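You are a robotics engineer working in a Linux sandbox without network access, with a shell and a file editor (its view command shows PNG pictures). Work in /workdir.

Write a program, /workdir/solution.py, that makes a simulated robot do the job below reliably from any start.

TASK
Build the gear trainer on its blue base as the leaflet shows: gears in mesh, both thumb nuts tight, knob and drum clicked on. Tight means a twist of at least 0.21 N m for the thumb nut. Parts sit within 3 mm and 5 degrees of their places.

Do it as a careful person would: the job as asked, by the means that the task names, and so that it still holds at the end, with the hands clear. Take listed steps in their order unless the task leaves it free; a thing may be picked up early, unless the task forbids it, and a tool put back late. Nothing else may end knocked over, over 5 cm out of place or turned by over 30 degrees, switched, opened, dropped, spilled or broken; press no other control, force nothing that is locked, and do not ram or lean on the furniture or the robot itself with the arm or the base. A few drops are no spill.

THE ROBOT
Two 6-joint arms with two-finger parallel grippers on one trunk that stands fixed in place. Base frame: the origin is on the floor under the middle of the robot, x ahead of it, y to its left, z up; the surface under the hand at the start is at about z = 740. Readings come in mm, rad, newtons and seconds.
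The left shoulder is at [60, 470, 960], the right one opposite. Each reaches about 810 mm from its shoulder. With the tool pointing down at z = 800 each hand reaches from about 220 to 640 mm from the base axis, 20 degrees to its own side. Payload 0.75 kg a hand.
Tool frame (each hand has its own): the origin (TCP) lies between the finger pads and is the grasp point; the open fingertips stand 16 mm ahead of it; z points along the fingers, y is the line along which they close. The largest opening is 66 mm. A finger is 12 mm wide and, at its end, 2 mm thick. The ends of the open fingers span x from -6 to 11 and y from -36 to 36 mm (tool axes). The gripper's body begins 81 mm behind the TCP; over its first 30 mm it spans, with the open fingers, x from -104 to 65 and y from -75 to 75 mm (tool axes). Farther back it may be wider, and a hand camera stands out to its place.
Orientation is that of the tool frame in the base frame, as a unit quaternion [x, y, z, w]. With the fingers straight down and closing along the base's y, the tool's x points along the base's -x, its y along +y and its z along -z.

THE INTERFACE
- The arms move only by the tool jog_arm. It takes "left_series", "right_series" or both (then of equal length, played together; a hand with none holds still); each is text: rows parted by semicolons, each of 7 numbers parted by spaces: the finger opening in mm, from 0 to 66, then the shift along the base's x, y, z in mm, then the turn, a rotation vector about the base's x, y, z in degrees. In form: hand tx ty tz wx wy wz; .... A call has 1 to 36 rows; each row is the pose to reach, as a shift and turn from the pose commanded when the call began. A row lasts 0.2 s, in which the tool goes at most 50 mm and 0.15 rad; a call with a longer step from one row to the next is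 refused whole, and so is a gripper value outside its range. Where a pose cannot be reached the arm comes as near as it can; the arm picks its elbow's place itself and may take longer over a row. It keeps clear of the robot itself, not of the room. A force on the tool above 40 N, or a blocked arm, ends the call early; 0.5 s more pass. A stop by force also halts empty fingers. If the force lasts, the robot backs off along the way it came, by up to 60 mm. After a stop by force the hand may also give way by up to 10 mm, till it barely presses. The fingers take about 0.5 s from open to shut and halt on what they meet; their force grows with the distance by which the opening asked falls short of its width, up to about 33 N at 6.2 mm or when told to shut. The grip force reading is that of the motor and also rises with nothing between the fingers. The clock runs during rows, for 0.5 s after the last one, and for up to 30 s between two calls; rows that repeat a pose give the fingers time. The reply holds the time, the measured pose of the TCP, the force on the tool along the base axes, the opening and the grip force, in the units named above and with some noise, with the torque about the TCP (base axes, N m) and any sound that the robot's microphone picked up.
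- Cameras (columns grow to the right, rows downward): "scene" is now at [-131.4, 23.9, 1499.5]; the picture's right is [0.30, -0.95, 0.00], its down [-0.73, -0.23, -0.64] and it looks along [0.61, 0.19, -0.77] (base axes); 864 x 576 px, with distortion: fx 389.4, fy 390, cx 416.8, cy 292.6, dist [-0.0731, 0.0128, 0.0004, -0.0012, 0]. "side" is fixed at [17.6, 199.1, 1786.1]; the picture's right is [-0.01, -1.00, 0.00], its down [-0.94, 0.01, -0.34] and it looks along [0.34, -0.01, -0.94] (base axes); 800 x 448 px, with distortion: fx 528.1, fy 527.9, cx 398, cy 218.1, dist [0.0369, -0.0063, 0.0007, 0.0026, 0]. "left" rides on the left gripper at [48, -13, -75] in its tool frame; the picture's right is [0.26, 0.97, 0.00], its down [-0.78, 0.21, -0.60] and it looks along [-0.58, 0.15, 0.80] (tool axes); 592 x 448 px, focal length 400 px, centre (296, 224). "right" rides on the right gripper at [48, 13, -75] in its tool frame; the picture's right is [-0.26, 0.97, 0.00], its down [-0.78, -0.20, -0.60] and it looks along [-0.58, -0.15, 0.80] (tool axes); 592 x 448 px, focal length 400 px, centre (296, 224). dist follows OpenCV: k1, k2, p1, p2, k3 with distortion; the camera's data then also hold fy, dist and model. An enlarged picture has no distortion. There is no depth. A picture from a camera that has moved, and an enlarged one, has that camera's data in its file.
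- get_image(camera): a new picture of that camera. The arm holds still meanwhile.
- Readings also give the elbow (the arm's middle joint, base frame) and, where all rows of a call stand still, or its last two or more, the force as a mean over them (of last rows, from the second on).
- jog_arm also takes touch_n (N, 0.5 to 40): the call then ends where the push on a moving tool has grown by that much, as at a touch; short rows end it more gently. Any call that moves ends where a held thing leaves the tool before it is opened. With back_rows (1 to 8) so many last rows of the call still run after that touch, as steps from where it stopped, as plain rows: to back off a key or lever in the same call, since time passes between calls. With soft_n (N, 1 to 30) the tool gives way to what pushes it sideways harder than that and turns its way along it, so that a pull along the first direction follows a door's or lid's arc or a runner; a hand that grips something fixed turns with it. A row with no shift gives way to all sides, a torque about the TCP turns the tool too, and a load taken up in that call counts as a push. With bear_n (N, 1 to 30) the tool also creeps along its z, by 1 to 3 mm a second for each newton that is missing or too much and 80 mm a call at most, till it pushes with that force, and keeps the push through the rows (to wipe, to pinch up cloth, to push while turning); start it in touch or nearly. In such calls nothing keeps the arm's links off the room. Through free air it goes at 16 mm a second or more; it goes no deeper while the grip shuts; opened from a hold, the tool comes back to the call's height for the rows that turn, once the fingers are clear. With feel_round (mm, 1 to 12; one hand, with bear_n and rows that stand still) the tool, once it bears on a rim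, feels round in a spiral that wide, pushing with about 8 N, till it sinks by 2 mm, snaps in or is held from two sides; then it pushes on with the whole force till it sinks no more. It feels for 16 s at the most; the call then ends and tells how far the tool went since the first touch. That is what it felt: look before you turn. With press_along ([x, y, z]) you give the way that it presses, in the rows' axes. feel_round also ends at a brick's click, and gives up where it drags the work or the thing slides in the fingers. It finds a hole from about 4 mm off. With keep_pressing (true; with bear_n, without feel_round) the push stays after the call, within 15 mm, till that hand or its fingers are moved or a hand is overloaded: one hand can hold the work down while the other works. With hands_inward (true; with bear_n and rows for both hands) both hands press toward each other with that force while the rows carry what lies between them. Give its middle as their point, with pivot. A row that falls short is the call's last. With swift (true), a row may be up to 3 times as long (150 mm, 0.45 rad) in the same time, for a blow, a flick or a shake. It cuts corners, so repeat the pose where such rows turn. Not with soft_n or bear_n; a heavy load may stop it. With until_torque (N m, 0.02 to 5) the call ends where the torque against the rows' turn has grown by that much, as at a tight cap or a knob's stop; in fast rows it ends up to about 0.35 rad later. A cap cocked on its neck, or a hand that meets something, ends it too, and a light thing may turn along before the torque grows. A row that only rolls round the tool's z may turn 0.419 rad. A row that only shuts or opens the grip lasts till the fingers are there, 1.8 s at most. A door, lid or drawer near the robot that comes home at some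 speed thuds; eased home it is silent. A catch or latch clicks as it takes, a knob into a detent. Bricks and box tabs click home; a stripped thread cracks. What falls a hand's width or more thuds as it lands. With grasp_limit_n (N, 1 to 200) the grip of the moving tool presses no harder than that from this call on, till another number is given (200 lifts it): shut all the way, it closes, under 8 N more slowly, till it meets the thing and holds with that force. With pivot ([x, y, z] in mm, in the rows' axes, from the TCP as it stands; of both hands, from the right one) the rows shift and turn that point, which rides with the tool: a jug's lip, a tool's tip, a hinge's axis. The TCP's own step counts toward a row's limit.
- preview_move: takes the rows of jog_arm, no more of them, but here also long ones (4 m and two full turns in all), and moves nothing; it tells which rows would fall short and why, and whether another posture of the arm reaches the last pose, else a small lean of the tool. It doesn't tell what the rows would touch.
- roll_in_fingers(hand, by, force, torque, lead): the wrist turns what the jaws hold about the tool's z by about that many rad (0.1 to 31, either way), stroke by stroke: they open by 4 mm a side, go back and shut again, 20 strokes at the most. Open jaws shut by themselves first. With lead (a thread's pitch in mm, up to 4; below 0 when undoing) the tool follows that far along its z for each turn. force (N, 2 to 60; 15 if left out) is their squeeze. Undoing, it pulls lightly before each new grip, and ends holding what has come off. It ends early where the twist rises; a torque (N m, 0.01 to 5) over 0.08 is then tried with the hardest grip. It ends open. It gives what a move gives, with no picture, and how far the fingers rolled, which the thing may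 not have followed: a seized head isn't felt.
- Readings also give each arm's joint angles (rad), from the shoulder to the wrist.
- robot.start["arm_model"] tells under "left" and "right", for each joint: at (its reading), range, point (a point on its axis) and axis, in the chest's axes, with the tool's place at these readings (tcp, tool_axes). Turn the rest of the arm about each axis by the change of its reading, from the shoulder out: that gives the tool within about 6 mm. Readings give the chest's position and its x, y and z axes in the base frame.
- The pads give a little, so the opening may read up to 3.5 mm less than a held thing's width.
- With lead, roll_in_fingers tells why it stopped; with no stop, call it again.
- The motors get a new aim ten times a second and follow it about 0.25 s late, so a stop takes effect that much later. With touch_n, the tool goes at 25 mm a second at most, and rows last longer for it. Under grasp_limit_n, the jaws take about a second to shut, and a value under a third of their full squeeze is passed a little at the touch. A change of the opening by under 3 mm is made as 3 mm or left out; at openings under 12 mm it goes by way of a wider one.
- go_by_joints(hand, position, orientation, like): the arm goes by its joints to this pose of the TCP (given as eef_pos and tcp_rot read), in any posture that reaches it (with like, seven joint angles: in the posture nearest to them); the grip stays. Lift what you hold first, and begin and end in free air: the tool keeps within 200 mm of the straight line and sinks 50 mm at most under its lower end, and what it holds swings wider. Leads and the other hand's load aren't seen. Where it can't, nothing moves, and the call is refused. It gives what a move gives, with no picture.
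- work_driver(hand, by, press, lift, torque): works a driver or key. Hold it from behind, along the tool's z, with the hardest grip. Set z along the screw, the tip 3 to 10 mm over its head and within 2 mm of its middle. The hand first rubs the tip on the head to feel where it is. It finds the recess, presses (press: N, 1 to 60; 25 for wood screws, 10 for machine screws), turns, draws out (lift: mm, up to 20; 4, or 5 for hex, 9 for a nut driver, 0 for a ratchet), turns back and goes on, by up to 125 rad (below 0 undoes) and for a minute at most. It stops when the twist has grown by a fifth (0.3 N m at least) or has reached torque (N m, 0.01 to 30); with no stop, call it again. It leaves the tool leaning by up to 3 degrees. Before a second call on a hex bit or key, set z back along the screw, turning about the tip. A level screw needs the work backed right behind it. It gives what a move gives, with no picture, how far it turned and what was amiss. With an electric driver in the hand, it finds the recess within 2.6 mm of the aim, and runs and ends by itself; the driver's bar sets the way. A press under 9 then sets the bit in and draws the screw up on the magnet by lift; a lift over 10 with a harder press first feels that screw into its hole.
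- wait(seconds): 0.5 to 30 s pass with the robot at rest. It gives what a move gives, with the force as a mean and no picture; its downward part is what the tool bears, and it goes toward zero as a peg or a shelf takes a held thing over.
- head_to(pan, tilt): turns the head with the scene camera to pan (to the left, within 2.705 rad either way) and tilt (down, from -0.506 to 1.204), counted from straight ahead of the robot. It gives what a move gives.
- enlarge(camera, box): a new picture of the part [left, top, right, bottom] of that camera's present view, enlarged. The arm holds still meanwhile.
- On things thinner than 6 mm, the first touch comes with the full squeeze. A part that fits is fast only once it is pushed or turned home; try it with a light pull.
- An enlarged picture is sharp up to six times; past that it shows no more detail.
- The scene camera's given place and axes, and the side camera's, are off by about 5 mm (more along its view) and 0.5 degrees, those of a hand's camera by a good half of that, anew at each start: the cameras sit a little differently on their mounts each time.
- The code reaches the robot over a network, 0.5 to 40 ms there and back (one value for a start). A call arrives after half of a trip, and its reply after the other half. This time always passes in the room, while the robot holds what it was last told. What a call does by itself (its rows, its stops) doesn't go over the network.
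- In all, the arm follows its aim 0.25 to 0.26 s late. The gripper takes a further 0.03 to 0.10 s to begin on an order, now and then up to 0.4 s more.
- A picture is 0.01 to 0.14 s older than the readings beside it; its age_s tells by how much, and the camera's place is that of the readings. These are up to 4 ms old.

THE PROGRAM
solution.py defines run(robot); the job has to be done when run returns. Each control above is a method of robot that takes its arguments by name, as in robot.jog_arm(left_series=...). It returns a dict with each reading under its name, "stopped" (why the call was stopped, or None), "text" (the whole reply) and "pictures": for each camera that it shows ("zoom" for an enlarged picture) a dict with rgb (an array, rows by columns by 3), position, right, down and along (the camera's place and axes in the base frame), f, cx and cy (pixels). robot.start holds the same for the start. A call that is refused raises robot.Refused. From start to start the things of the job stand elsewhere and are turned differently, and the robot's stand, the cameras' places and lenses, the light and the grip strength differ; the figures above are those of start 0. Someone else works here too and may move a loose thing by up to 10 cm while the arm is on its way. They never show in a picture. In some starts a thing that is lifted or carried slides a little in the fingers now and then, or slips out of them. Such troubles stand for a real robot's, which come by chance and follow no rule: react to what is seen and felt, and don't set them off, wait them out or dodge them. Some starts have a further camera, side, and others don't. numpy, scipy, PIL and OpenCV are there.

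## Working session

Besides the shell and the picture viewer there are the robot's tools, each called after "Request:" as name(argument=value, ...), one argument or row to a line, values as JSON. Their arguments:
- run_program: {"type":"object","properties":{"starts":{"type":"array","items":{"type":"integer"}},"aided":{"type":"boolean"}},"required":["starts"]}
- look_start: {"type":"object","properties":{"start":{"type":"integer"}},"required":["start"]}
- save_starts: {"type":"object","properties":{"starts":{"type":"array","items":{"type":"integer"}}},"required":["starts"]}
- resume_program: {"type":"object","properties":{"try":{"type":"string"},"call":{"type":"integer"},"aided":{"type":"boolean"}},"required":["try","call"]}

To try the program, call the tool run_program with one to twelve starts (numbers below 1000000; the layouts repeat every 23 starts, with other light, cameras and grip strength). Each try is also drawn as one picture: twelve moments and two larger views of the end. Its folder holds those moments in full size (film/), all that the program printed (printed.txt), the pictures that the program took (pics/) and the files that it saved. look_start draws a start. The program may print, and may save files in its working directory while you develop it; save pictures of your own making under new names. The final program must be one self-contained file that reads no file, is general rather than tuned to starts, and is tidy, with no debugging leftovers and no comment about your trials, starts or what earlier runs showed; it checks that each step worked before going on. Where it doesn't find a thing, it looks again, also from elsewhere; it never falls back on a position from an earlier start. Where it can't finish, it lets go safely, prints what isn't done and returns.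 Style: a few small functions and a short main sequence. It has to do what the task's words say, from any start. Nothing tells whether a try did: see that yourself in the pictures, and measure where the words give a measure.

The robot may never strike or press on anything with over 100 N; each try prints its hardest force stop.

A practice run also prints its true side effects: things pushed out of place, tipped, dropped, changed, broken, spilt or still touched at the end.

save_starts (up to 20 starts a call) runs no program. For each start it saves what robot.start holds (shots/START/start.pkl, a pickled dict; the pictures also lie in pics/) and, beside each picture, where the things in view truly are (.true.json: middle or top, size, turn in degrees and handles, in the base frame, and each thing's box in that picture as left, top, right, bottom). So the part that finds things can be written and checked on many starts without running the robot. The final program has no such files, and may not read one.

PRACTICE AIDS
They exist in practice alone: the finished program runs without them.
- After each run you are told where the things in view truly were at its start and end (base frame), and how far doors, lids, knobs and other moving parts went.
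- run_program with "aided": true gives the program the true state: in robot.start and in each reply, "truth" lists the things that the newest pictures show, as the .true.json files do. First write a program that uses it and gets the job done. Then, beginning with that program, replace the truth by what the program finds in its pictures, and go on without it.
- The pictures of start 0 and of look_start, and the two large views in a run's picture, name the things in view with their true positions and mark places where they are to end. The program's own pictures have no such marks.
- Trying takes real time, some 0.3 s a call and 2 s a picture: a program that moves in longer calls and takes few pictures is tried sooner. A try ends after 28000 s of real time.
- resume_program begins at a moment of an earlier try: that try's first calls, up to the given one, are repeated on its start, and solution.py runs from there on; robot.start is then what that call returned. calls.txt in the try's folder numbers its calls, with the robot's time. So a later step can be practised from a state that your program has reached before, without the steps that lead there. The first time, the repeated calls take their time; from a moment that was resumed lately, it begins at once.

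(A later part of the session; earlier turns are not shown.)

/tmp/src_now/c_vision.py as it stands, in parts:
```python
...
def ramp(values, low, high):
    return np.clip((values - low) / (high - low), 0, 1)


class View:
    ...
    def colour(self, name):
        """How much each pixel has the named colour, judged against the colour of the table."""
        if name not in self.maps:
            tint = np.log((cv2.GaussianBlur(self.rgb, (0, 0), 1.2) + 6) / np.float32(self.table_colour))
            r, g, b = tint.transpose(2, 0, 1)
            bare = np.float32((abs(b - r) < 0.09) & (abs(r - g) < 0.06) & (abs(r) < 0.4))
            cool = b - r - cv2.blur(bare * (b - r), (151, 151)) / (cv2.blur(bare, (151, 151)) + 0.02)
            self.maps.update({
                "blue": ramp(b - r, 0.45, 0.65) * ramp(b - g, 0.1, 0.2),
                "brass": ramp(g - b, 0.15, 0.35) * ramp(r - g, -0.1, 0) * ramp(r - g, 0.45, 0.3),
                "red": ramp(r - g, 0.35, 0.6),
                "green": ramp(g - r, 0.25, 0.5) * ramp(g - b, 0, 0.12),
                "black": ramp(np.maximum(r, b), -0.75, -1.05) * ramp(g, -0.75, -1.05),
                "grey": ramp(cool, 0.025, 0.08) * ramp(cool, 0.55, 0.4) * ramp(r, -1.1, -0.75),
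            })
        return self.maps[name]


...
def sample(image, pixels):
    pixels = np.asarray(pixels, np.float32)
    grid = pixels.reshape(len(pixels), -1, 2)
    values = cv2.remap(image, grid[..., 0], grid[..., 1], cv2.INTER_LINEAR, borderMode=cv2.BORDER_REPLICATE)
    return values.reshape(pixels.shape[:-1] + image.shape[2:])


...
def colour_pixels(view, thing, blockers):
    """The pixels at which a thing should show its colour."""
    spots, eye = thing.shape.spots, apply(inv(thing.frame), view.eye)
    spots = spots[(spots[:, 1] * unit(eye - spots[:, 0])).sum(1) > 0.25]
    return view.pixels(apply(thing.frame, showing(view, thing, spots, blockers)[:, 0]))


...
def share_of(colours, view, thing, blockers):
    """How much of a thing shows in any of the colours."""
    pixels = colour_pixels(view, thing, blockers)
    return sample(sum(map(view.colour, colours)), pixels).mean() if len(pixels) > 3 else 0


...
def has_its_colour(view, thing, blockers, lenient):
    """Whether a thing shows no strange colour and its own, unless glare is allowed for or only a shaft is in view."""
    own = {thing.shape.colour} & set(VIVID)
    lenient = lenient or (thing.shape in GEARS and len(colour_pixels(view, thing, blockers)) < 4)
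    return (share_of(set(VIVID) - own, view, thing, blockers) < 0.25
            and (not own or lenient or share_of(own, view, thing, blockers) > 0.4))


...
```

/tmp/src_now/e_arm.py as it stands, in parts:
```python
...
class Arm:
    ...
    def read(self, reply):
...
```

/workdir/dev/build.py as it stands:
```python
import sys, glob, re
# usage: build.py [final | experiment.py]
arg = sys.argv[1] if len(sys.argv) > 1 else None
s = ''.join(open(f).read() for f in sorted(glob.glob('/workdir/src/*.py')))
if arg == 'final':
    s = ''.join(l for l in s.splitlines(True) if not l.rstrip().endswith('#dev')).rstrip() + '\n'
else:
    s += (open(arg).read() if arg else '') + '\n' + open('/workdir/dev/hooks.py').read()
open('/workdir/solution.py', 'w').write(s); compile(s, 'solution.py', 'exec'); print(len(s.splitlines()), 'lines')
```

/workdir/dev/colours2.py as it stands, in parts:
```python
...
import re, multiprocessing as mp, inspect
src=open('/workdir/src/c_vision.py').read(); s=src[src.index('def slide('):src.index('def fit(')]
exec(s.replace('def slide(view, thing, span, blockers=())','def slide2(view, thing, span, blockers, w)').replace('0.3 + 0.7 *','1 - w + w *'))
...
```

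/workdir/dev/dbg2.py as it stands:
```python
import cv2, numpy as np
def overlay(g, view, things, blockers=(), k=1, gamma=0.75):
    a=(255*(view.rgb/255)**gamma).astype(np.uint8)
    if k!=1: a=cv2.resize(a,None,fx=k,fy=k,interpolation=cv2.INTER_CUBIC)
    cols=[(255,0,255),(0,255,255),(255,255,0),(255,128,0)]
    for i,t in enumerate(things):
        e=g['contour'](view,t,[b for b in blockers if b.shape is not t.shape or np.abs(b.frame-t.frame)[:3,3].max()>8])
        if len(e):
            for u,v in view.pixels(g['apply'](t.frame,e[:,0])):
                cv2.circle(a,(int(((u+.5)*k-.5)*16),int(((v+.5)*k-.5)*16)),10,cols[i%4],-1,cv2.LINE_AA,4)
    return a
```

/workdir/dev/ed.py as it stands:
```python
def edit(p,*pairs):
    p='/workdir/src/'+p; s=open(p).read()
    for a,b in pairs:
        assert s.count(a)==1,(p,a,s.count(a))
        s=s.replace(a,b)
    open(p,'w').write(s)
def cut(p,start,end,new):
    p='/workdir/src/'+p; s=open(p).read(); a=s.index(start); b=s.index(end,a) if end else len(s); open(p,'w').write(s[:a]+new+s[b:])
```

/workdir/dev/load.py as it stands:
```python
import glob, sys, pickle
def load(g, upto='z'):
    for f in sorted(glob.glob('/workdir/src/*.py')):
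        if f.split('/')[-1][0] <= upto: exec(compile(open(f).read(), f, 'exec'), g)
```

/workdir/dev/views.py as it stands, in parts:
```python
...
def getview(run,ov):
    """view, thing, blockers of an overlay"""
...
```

View /tmp/a.png

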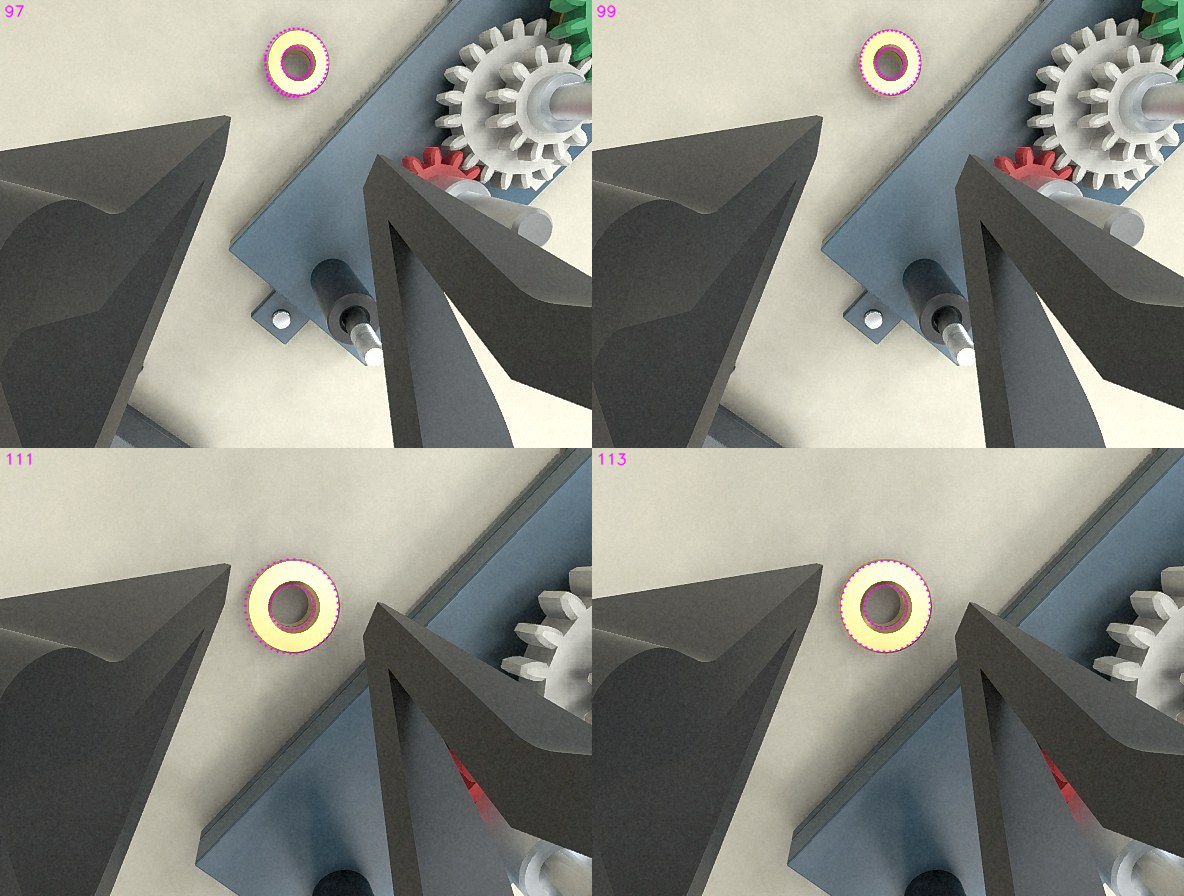

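```bash
cd /workdir && python - <<'E'
exec(open('/workdir/dev/views.py').read())
for ov in (97,109,111,115,119):
    v,t,b=getview('051_start198',ov)
    px=colour_pixels(v,t,b); vals=sample(v.rgb,px[None])[0]
    print(ov,v.table_colour,np.percentile(vals,[10,50,90],axis=0).ravel(),share_of(['brass'],v,t,b),(v.rgb[...,0]>250).mean())
E
```

```text
97 [223. 220. 196.] [253.09 253.35 162.3  254.73 254.68 187.98 255.   255.   213.93] 0.28577593 0.033240830115830115
109 [203. 199. 178.] [251.84 232.37 141.78 253.41 250.34 169.95 254.83 254.9  191.57] 0.5427885 0.009430049469111969
111 [204. 200. 178.] [253.91 248.11 149.26 254.65 254.33 179.63 255.   255.   216.44] 0.3998149 0.015342211631274132
115 [218. 215. 192.] [251.32 250.79 155.72 253.92 254.14 185.67 255.   255.   205.39] 0.361692 0.0218425736003861
119 [227. 224. 200.] [251.43 252.12 163.94 253.59 253.27 191.14 255.   255.   216.13] 0.24693577 0.04251628861003861
```

```bash
cd /workdir && python - <<'E'
exec(open('dev/ed.py').read())
edit('c_vision.py',
("""                "grey": ramp(cool, 0.025, 0.08) * ramp(cool, 0.55, 0.4) * ramp(r, -1.1, -0.75),
""","""                "grey": ramp(cool, 0.025, 0.08) * ramp(cool, 0.55, 0.4) * ramp(r, -1.1, -0.75),
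                "glare": ramp(self.rgb[..., :2].min(2), 240, 250),
"""),
("share_of(own, view, thing, blockers) > 0.4))","share_of({*own, \"glare\"}, view, thing, blockers) > 0.4))"))
E
awk '$1=="c411",$1=="c452"' runs/051_start207/log.txt | cut -c1-220
```

```text
(no output)
```

```bash
cd /workdir && awk '{c=substr($1,2)+0} c>=404 && c<=460' runs/051_start207/log.txt | cut -c1-230
```

```text
  c404 t837 move left free miss [ 0.4 -0.8  3.2 -0.3 -0.1  0.3] q [ 0.5  5.   1.9 -1.2 -1.2 -4. ] hd [ 1  1  1  1 -1 -1] F [ 1.7 -1.8  4. ] gap 45.40 
c405 t837 sight left thumb nut span 20 rough 0.62 score 0.57 n 84 tilt 0.04 off [ 0.1  1.3 -0.   0.   0.  -0. ] [ov174 n405]
c405 t837 sight left thumb nut span 20 rough 0.49 score 0.44 n 131 tilt 179.96 off [ 0.7  0.3  0.  -0.  -0.   0. ] [ov175 n405]
  c406 t840 move left free miss [ 0.3  0.5 -0.6 -0.   0.1  0. ] q [ 1.4  0.2 -2.3 -1.2  2.   1.5] hd [-1  1  1  1 -1 -1] F [ 0.6 -1.2  4.5] gap 45.40 
c407 t840 sight left thumb nut span 5 rough 0.59 score 0.60 n 89 tilt 0.04 off [-0.2  0.2 -0.1  0.  -0.   0. ] [ov176 n407]
c407 t840 sight left thumb nut span 5 rough 0.24 score 0.24 n 140 tilt 179.97 off [ 1.1 -1.1  0.2 -0.  -0.   0. ] [ov177 n407]
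  c408 t842 move left free miss [-0.   0.1 -0.2  0.   0.1 -0. ] q [ 0.8 -1.2  1.8 -2.2 -2.4  2.1] hd [ 1  1  1  1 -1 -1] F [ 0.5 -1.2  3.5] gap 45.40 
  c409 t843 move left free miss [-0.   0.4 -0.2 -0.   0.  -0.1] q [ 0.5  0.8 -2.3 -0.6  1.4  2. ] hd [ 1  1  1 -1 -1  1] F [ 0.7 -1.7  3.6] gap 45.40 
c410 t844 gripped thumb nut gap 26.50 force 33.00 in tool [ 3.  -0.1 20. ] planned [ 3.4 -0.  20.2]
c410 t844 turn 0.10 clash 0.00
  c412 t851 move left free miss [-0.2  0.9 -1.9  0.1 -0.2 -0.1] q [ 0.   0.2 -7.3  3.6  9.8 -0.2] hd [-1  1  1 -1 -1 -1] F [ 1.6 -1.3  3.6] gap 26.50 
c413 t851 sight left base span 2.66 rough 0.26 score 0.89 n 133 tilt 0.08 off [ 0.2 -0.4  0.4 -0.1 -0.   0. ] [ov178 n413]
c413 t851 load left thumb nut first 0.53 score 0.53 off (tool) [ 0. -0.  0.  0. -0.  0.] [ov179 n413]
  c414 t852 move left free miss [ 0.1  0.8  0.5  0.4  0.2 -0.1] q [-0.3 -1.6  4.6  5.4 -9.1 -1.7] hd [-1  1  1  1 -1 -1] F [-0.8  0.6  3.1] gap 26.50 
c415 t852 sight left base span 1.50 rough 0.27 score 0.86 n 121 tilt 0.04 off [-0.1  0.3 -0.1  0.   0.  -0. ] [ov180 n415]
c415 t852 load left thumb nut first 0.52 score 0.52 off (tool) [ 0. -0.  0.  0. -0.  0.] [ov181 n415]
  c416 t854 move left free miss [ 1.2  0.3  1.   0.2 -0.1  0. ] q [ 0.1 -0.4  4.7  4.4 -3.5 -2.8] hd [-1  1  1  1 -1 -1] F [ 1.  -1.2  3.9] gap 26.50 
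  c417 t855 move left free miss [ 1.   0.4  0.7  0.2 -0.1  0. ] q [ 0.1 -0.3  3.3  4.4 -2.3 -2.8] hd [-1  1  1  1 -1 -1] F [ 1.3 -0.7  3. ] gap 26.50 
  c418 t856 move left free miss [-0.7 -0.3 -1.4 -0.4  0.1 -0.1] q [ 1.7 -0.4 -4.9 -7.6  6.6  7.4] hd [-1  1  1  1 -1 -1] F [ 1.8 -2.   2.8] gap 26.50 
  c419 t857 move left free miss [-0.7 -0.5 -0.9 -0.2  0.3  0. ] q [ 0.8 -2.2  0.3 -6.5 -1.1  3.6] hd [ 1  1 -1 -1  1  1] F [-7.8  5.   0.1] gap 26.50 
  c420 t859 move left [0. 0. 0.] miss [ 3.5 -1.8  9.  -0.6 -0.9 -0.1] q [ 1.1 15.4  8.5 -2.3 -5.1  3.7] hd [ 1  1  1 -1 -1  1] F [ 3.7 -2.1 13.5] gap 26.40 
c420 t859 sink aim -3 at [ 3.8 -2.   5.9 -0.6 -0.9 -0.1] F [ 3.7 -2.1 13.5]
  c421 t864 move left [0. 0. 0.] miss [ 0.5 -0.4  4.2  0.  -0.2 -0.8] q [-1.4  7.6  3.3  2.6 -7.4 11. ] hd [ 1  1 -1 -1  1  1] F [-0.1 -0.1 10.7] gap 26.20 
  c422 t865 move left [0. 0. 0.] miss [ 4.4 -2.5  7.1 -0.4 -1.  -0.4] q [-1.2  8.4 13.2  2.3 -3.7  5.1] hd [-1  1  1  1 -1  1] F [ 6.6 -4.6 11.8] gap 26.20 
c422 t865 sink aim -3 at [ 4.7 -2.6  4.  -0.4 -1.  -0.4] F [ 6.6 -4.6 11.8]
  c423 t870 move left [0. 0. 0.] miss [ 2.1 -1.2  2.6 -0.4 -0.4 -0.2] q [ 1.   2.8  5.4 -2.9  0.6  5.6] hd [-1 -1  1  1  1  1] F [ 9.7 -5.7 -4.7] gap 26.20 
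  c424 t871 move left [0. 0. 0.] miss [ 2.3 -1.1  4.4 -0.5 -0.5 -0.1] q [ 2.1  7.1  5.2 -4.6 -1.1  5.7] hd [ 1  1  1 -1 -1  1] F [ 4.2 -1.3 11.5] gap 26.20 
c424 t871 sink aim -3 at [ 2.5 -1.2  1.4 -0.5 -0.5 -0.1] F [ 4.2 -1.3 11.5]
  c425 t872 move left [0. 0. 0.] miss [-0.1  0.  -0.   0.1 -0.   0. ] q [-1.  -0.   0.   2.4 -0.5 -2.3] hd [ 1  1  1 -1 -1  1] F [1.4 0.9 6.3] gap 26.20 
  c427 t876 move left free miss [-0.2 -0.3 -0.5 -0.1  0.  -0.1] q [-0.4 -0.9 -0.6 -1.2  1.5  1.9] hd [ 1 -1 -1 -1  1  1] F [ 0.7  0.8 -7.5] gap 36.20 
c428 t876 sight left base span 2.47 rough 0.19 score 0.71 n 143 tilt 0.07 off [-0.1 -0.4  0.4 -0.1  0.  -0. ] [ov182 n428]
c428 t876 sight left thumb nut span 12.80 rough 0.29 score 0.28 n 88 tilt 0.47 off [ 0.2 -0.5  4.   0.4  0.2 -0. ] [ov183 n428]
c428 t876 sight left thumb nut span 12.80 rough 0.28 score 0.26 n 138 tilt 179.56 off [ 0.3 -0.7  7.3  0.4  0.1 -0. ] [ov184 n428]
c428 t876 sight left thumb nut span 37.77 rough 0.42 score 0.60 n 99 tilt 24.22 off [ 0.7 -0.8  4.5 10.1 22.   0.3] [ov185 n428]
c428 t876 sight left thumb nut span 37.77 rough 0.32 score 0.27 n 140 tilt 176.83 off [ 0.8 -1.   6.4  3.  -1.  -0. ] [ov186 n428]
c428 t876 NOT HOME thumb nut 1.09 4.49 24.21
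c428 t876 TROUBLE the thumb nut isn't in its place
c428 t876 CHECKPOINT 12 cpu 164.34
c428 t876 LEG thumb nut 104.00 [440.8 261.8 829.6] tilt 24.21 left 0.30 last lean 14.21 slack 18
  c429 t901 move left free miss [-0.9 -0.   1.3 -0.3 -0.1 -0.1] q [ 0.1  6.9 -8.  -1.3  4.4  2.3] hd [-1  1 -1  1  1  1] F [-13.3   6.8  -2.6] gap 45.20 
c430 t901 sight left thumb nut span 20 rough 0.60 score 0.72 n 91 tilt 25.05 off [ 0.8 -0.7  0.   0.7  0.6 -0.4] [ov187 n430]
c430 t901 sight left thumb nut span 20 rough 0.38 score 0.30 n 146 tilt 155.59 off [ 2.5 -1.   0.2 -0.1  0.2  0.2] [ov188 n430]
  c431 t904 move left free miss [ 2.2  0.2  0.6  0.  -0.3  0.2] q [ 1.8 -2.3  7.   2.  -0.6 -2.7] hd [ 1  1  1 -1 -1  1] F [ 1.9 -0.8  4.1] gap 45.20 
c432 t904 sight left thumb nut span 5.63 rough 0.58 score 0.63 n 96 tilt 24.85 off [-0.1  0.3 -0.   0.1 -0.3 -0.3] [ov189 n432]
c432 t904 sight left thumb nut span 5.63 rough 0.29 score 0.25 n 150 tilt 152.96 off [ 1.9 -0.3  0.5  0.6  1.9  0.3] [ov190 n432]
  c433 t906 move left free miss [-0.1 -0.7 -1.   0.2  0.1 -0.1] q [-2.2 -4.5  3.9  1.4 -2.4 -1. ] hd [ 1  1  1 -1 -1  1] F [-0.1 -0.1  3.6] gap 45.20 
  c434 t907 move left free miss [ 0.2 -0.2  0.6  0.3 -0.  -0.1] q [-2.1 -1.1  3.8  4.1 -4.4 -2.5] hd [-1  1  1 -1 -1  1] F [ 1.4 -1.1  3.8] gap 45.20 
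c435 t908 gripped thumb nut gap 26.50 force 33.30 in tool [ 5.6  0.  21.4] planned [ 5.6 -0.  20.8]
c435 t908 turn 0.17 clash 0.00
  c436 t912 move left free miss [-0.2  0.2 -0.7  0.   0.4  0.2] q [ 1.1 -3.6  3.6 -2.7 -6.3 -0.6] hd [ 1 -1  1 -1 -1 -1] F [11.5 -5.6 -2.9] gap 26.50 
c437 t912 sight left base span 2.68 rough 0.47 score 0.60 n 48 tilt 0.02 off [ 0.1 -0.   0.  -0.  -0.  -0. ] [ov191 n437]
c437 t912 sight left bridge span 2.48 rough 0.64 score 0.68 n 63 tilt 0.03 off [ 0.7  0.2  0.2 -0.   0.   0. ] [ov192 n437]
c437 t912 load left thumb nut first 0.33 score 0.50 off (tool) [ 0.1 -0.   0.7  0.  -0.4 -0.1] [ov193 n437]
  c438 t914 move left free miss [ 0.3 -0.1  1.2 -0.2 -0.2 -0.3] q [ 1.   3.6 -1.6 -2.6  2.6  7.9] hd [ 1  1  1 -1 -1  1] F [ 1.3 -1.3  4. ] gap 26.50 
c439 t914 sight left base span 2.02 rough 0.66 score 0.73 n 38 tilt 0.02 off [ 0.   0.2 -0.   0.  -0.   0. ] [ov194 n439]
c439 t914 sight left bridge span 2.24 rough 0.66 score 0.72 n 63 tilt 0.05 off [ 0.6  0.4  0.3 -0.   0.1 -0. ] [ov195 n439]
c439 t914 load left thumb nut first 0.61 score 0.61 off (tool) [ 0. -0.  0.  0. -0. -0.] [ov196 n439]
  c440 t915 move left free miss [-1.   0.   0.4 -0.2 -0.4 -0.1] q [ -1.4   6.6 -10.2   0.7  10.9  -0.1] hd [ 1  1  1 -1 -1  1] F [ 1.8 -0.7  4.5] gap 26.50 
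  c441 t917 move left free miss [-1.2  1.1 -0.8  0.2  0.3  0.3] q [ 0.1  0.1 -2.8  2.2 -2.8 -6.4] hd [-1  1 -1 -1  1  1] F [-8.7  4.7  0.4] gap 26.50 
  c442 t918 move left free miss [-0.9  0.3 -0.8  0.   0.2  0.3] q [-0.5 -0.6 -2.   0.3 -0.6 -5.8] hd [-1  1 -1  1 -1 -1] F [-9.1  4.7  0.5] gap 26.50 
  c443 t919 move left free miss [-0.5  0.5 -0.6  0.2  0.2  0.2] q [-0.4 -1.1 -0.2  2.7 -2.4 -5.4] hd [-1  1 -1  1 -1 -1] F [-6.5  4.2  2.3] gap 26.50 
  c444 t920 move left [0. 0. 0.] miss [ 2.2 -1.1  6.  -0.3 -0.5 -0.1] q [ 0.6  9.8  6.9 -1.6 -7.1  2.8] hd [-1  1  1  1 -1 -1] F [-4.2  1.9 14.8] gap 26.20 
c444 t920 sink aim -3 at [ 2.3 -1.2  3.  -0.3 -0.5 -0.1] F [-4.2  1.9 14.8]
  c445 t925 move left [0. 0. 0.] miss [ 0.2 -0.1  4.9 -0.1 -0.2 -0.2] q [ 0.4 10.5  2.3 -1.4 -9.5  4.5] hd [ 1  1 -1 -1 -1  1] F [-6.7  3.3 16.4] gap 26.20 
  c446 t927 move left [0. 0. 0.] miss [ 2.2 -1.2  5.9 -0.4 -0.7 -0. ] q [-0.1 11.   4.   0.1 -1.5  0.7] hd [ 1  1  1 -1 -1  1] F [ 0.  -0.4 16.5] gap 26.20 
c446 t927 sink aim -3 at [ 2.5 -1.3  2.9 -0.4 -0.7 -0. ] F [ 0.  -0.4 16.5]
  c447 t932 move left [0. 0. 0.] miss [ 1.9 -1.4  5.2 -0.3 -0.6 -0.5] q [-0.2  9.3  4.4 -1.8 -2.2 10.2] hd [ 1 -1  1 -1 -1  1] F [ 8.3 -3.6  2. ] gap 26.20 
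  c448 t933 move left [0. 0. 0.] miss [ 2.  -1.4  6.  -0.3 -0.7 -0.4] q [-0.4 11.5  3.7 -0.7 -1.6  7.3] hd [ 1  1  1 -1 -1  1] F [-3.3  1.8 11.6] gap 26.20 
c448 t933 sink aim -3 at [ 2.3 -1.5  3.  -0.3 -0.7 -0.4] F [-3.3  1.8 11.6]
  c449 t935 move left free miss [-1.4 -0.2 -0.3 -0.   0.1 -0.2] q [-1.5  2.2 -4.6 -1.6  1.1  3.7] hd [ 1 -1 -1 -1  1  1] F [ 0.   0.7 -7.6] gap 26.20 
c449 t935 turn 0.08 clash 0.00
  c450 t938 move left free miss [ 0.2 -0.7  1.  -0.   0.1 -0.2] q [-0.4 -0.2  4.5 -2.2 -5.6  5. ] hd [-1  1 -1 -1  1  1] F [-8.7  4.  -0.5] gap 26.20 
c451 t938 sight left base span 2.55 rough 0.45 score 0.52 n 49 tilt 0.01 off [-0.1 -0.1 -0.  -0.   0.   0. ] [ov197 n451]
c451 t938 sight left bridge span 2.45 rough 0.65 score 0.69 n 61 tilt 0.02 off [ 0.6  0.3  0.1 -0.   0.   0. ] [ov198 n451]
c451 t938 load left thumb nut first 0.18 score 0.48 off (tool) [ 0.5  0.  -0.   0.1 17.7 -0.2] [ov199 n451]
c451 t938 turn 2.05 clash 0.00
  c453 t944 move left free miss [ 1.9 -0.5  0.1 -0.2 -0.1 -0. ] q [ 0.9 -4.1  5.3 -3.6  0.4  5.1] hd [-1  1  1  1 -1 -1] F [ 0.1 -0.2  0.8] gap 26.20 
c454 t944 sight left base span 2.79 rough 0.72 score 0.80 n 234 tilt 0.10 off [ 0.2 -0.4  0.6 -0.1 -0.  -0. ] [ov200 n454]
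c454 t944 load left thumb nut first 0.57 score 0.57 off (tool) [ 0.   0.   0.   0.   0.  -0.2] [ov201 n454]
  c455 t946 move left free miss [ 0.2 -0.4  1.3 -0.   0.   0.4] q [ -1.8   3.1   0.4   3.8   1.  -11.8] hd [ 1  1  1  1 -1 -1] F [ 1.4 -0.1  4.5] gap 26.20 
c456 t946 sight left base span 1.87 rough 0.72 score 0.79 n 203 tilt 0.03 off [-0.2 -0.1  0.1 -0.   0.  -0. ] [ov202 n456]
c456 t946 load left thumb nut first 0.54 score 0.54 off (tool) [-0. -0.  0.  0.  0. -0.] [ov203 n456]
  c457 t947 move left free miss [-0.8  0.8  0.3  0.  -0.   0. ] q [ 1.   3.4 -4.2  0.3  0.7  0.7] hd [ 1  1  1  1 -1 -1] F [ 1.7 -0.5  4.8] gap 26.20 
  c458 t948 move left free miss [-0.5  0.5 -0.8  0.2  0.   0. ] q [-0.6  0.  -2.3  3.6  2.5 -2.8] hd [ 1  1 -1  1 -1 -1] F [-9.1  3.7  0.5] gap 26.20 
  c459 t949 move left free miss [ 0.1 -0.4 -1.4 -0.1  0.1  0. ] q [-0.2 -4.2  0.2 -4.6  2.3  4.2] hd [-1  1 -1  1  1 -1] F [-3.4  0.6  1.1] gap 26.20 
  c460 t950 move left free miss [ 0.2 -0.5 -0.6 -0.1 -0.   0. ] q [-0.1 -2.2 -0.2 -5.8  2.3  5. ] hd [-1 -1 -1 -1  1  1] F [ 3.7 -1.1 -7. ] gap 26.20 
```

```bash
cd /workdir && python dev/build.py && awk 'length > 120 && !/#dev/ {print FILENAME": "FNR": "length}' src/*.py; rm -rf old/src_052 && cp -r src old/src_052
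```

```text
2054 lines
```

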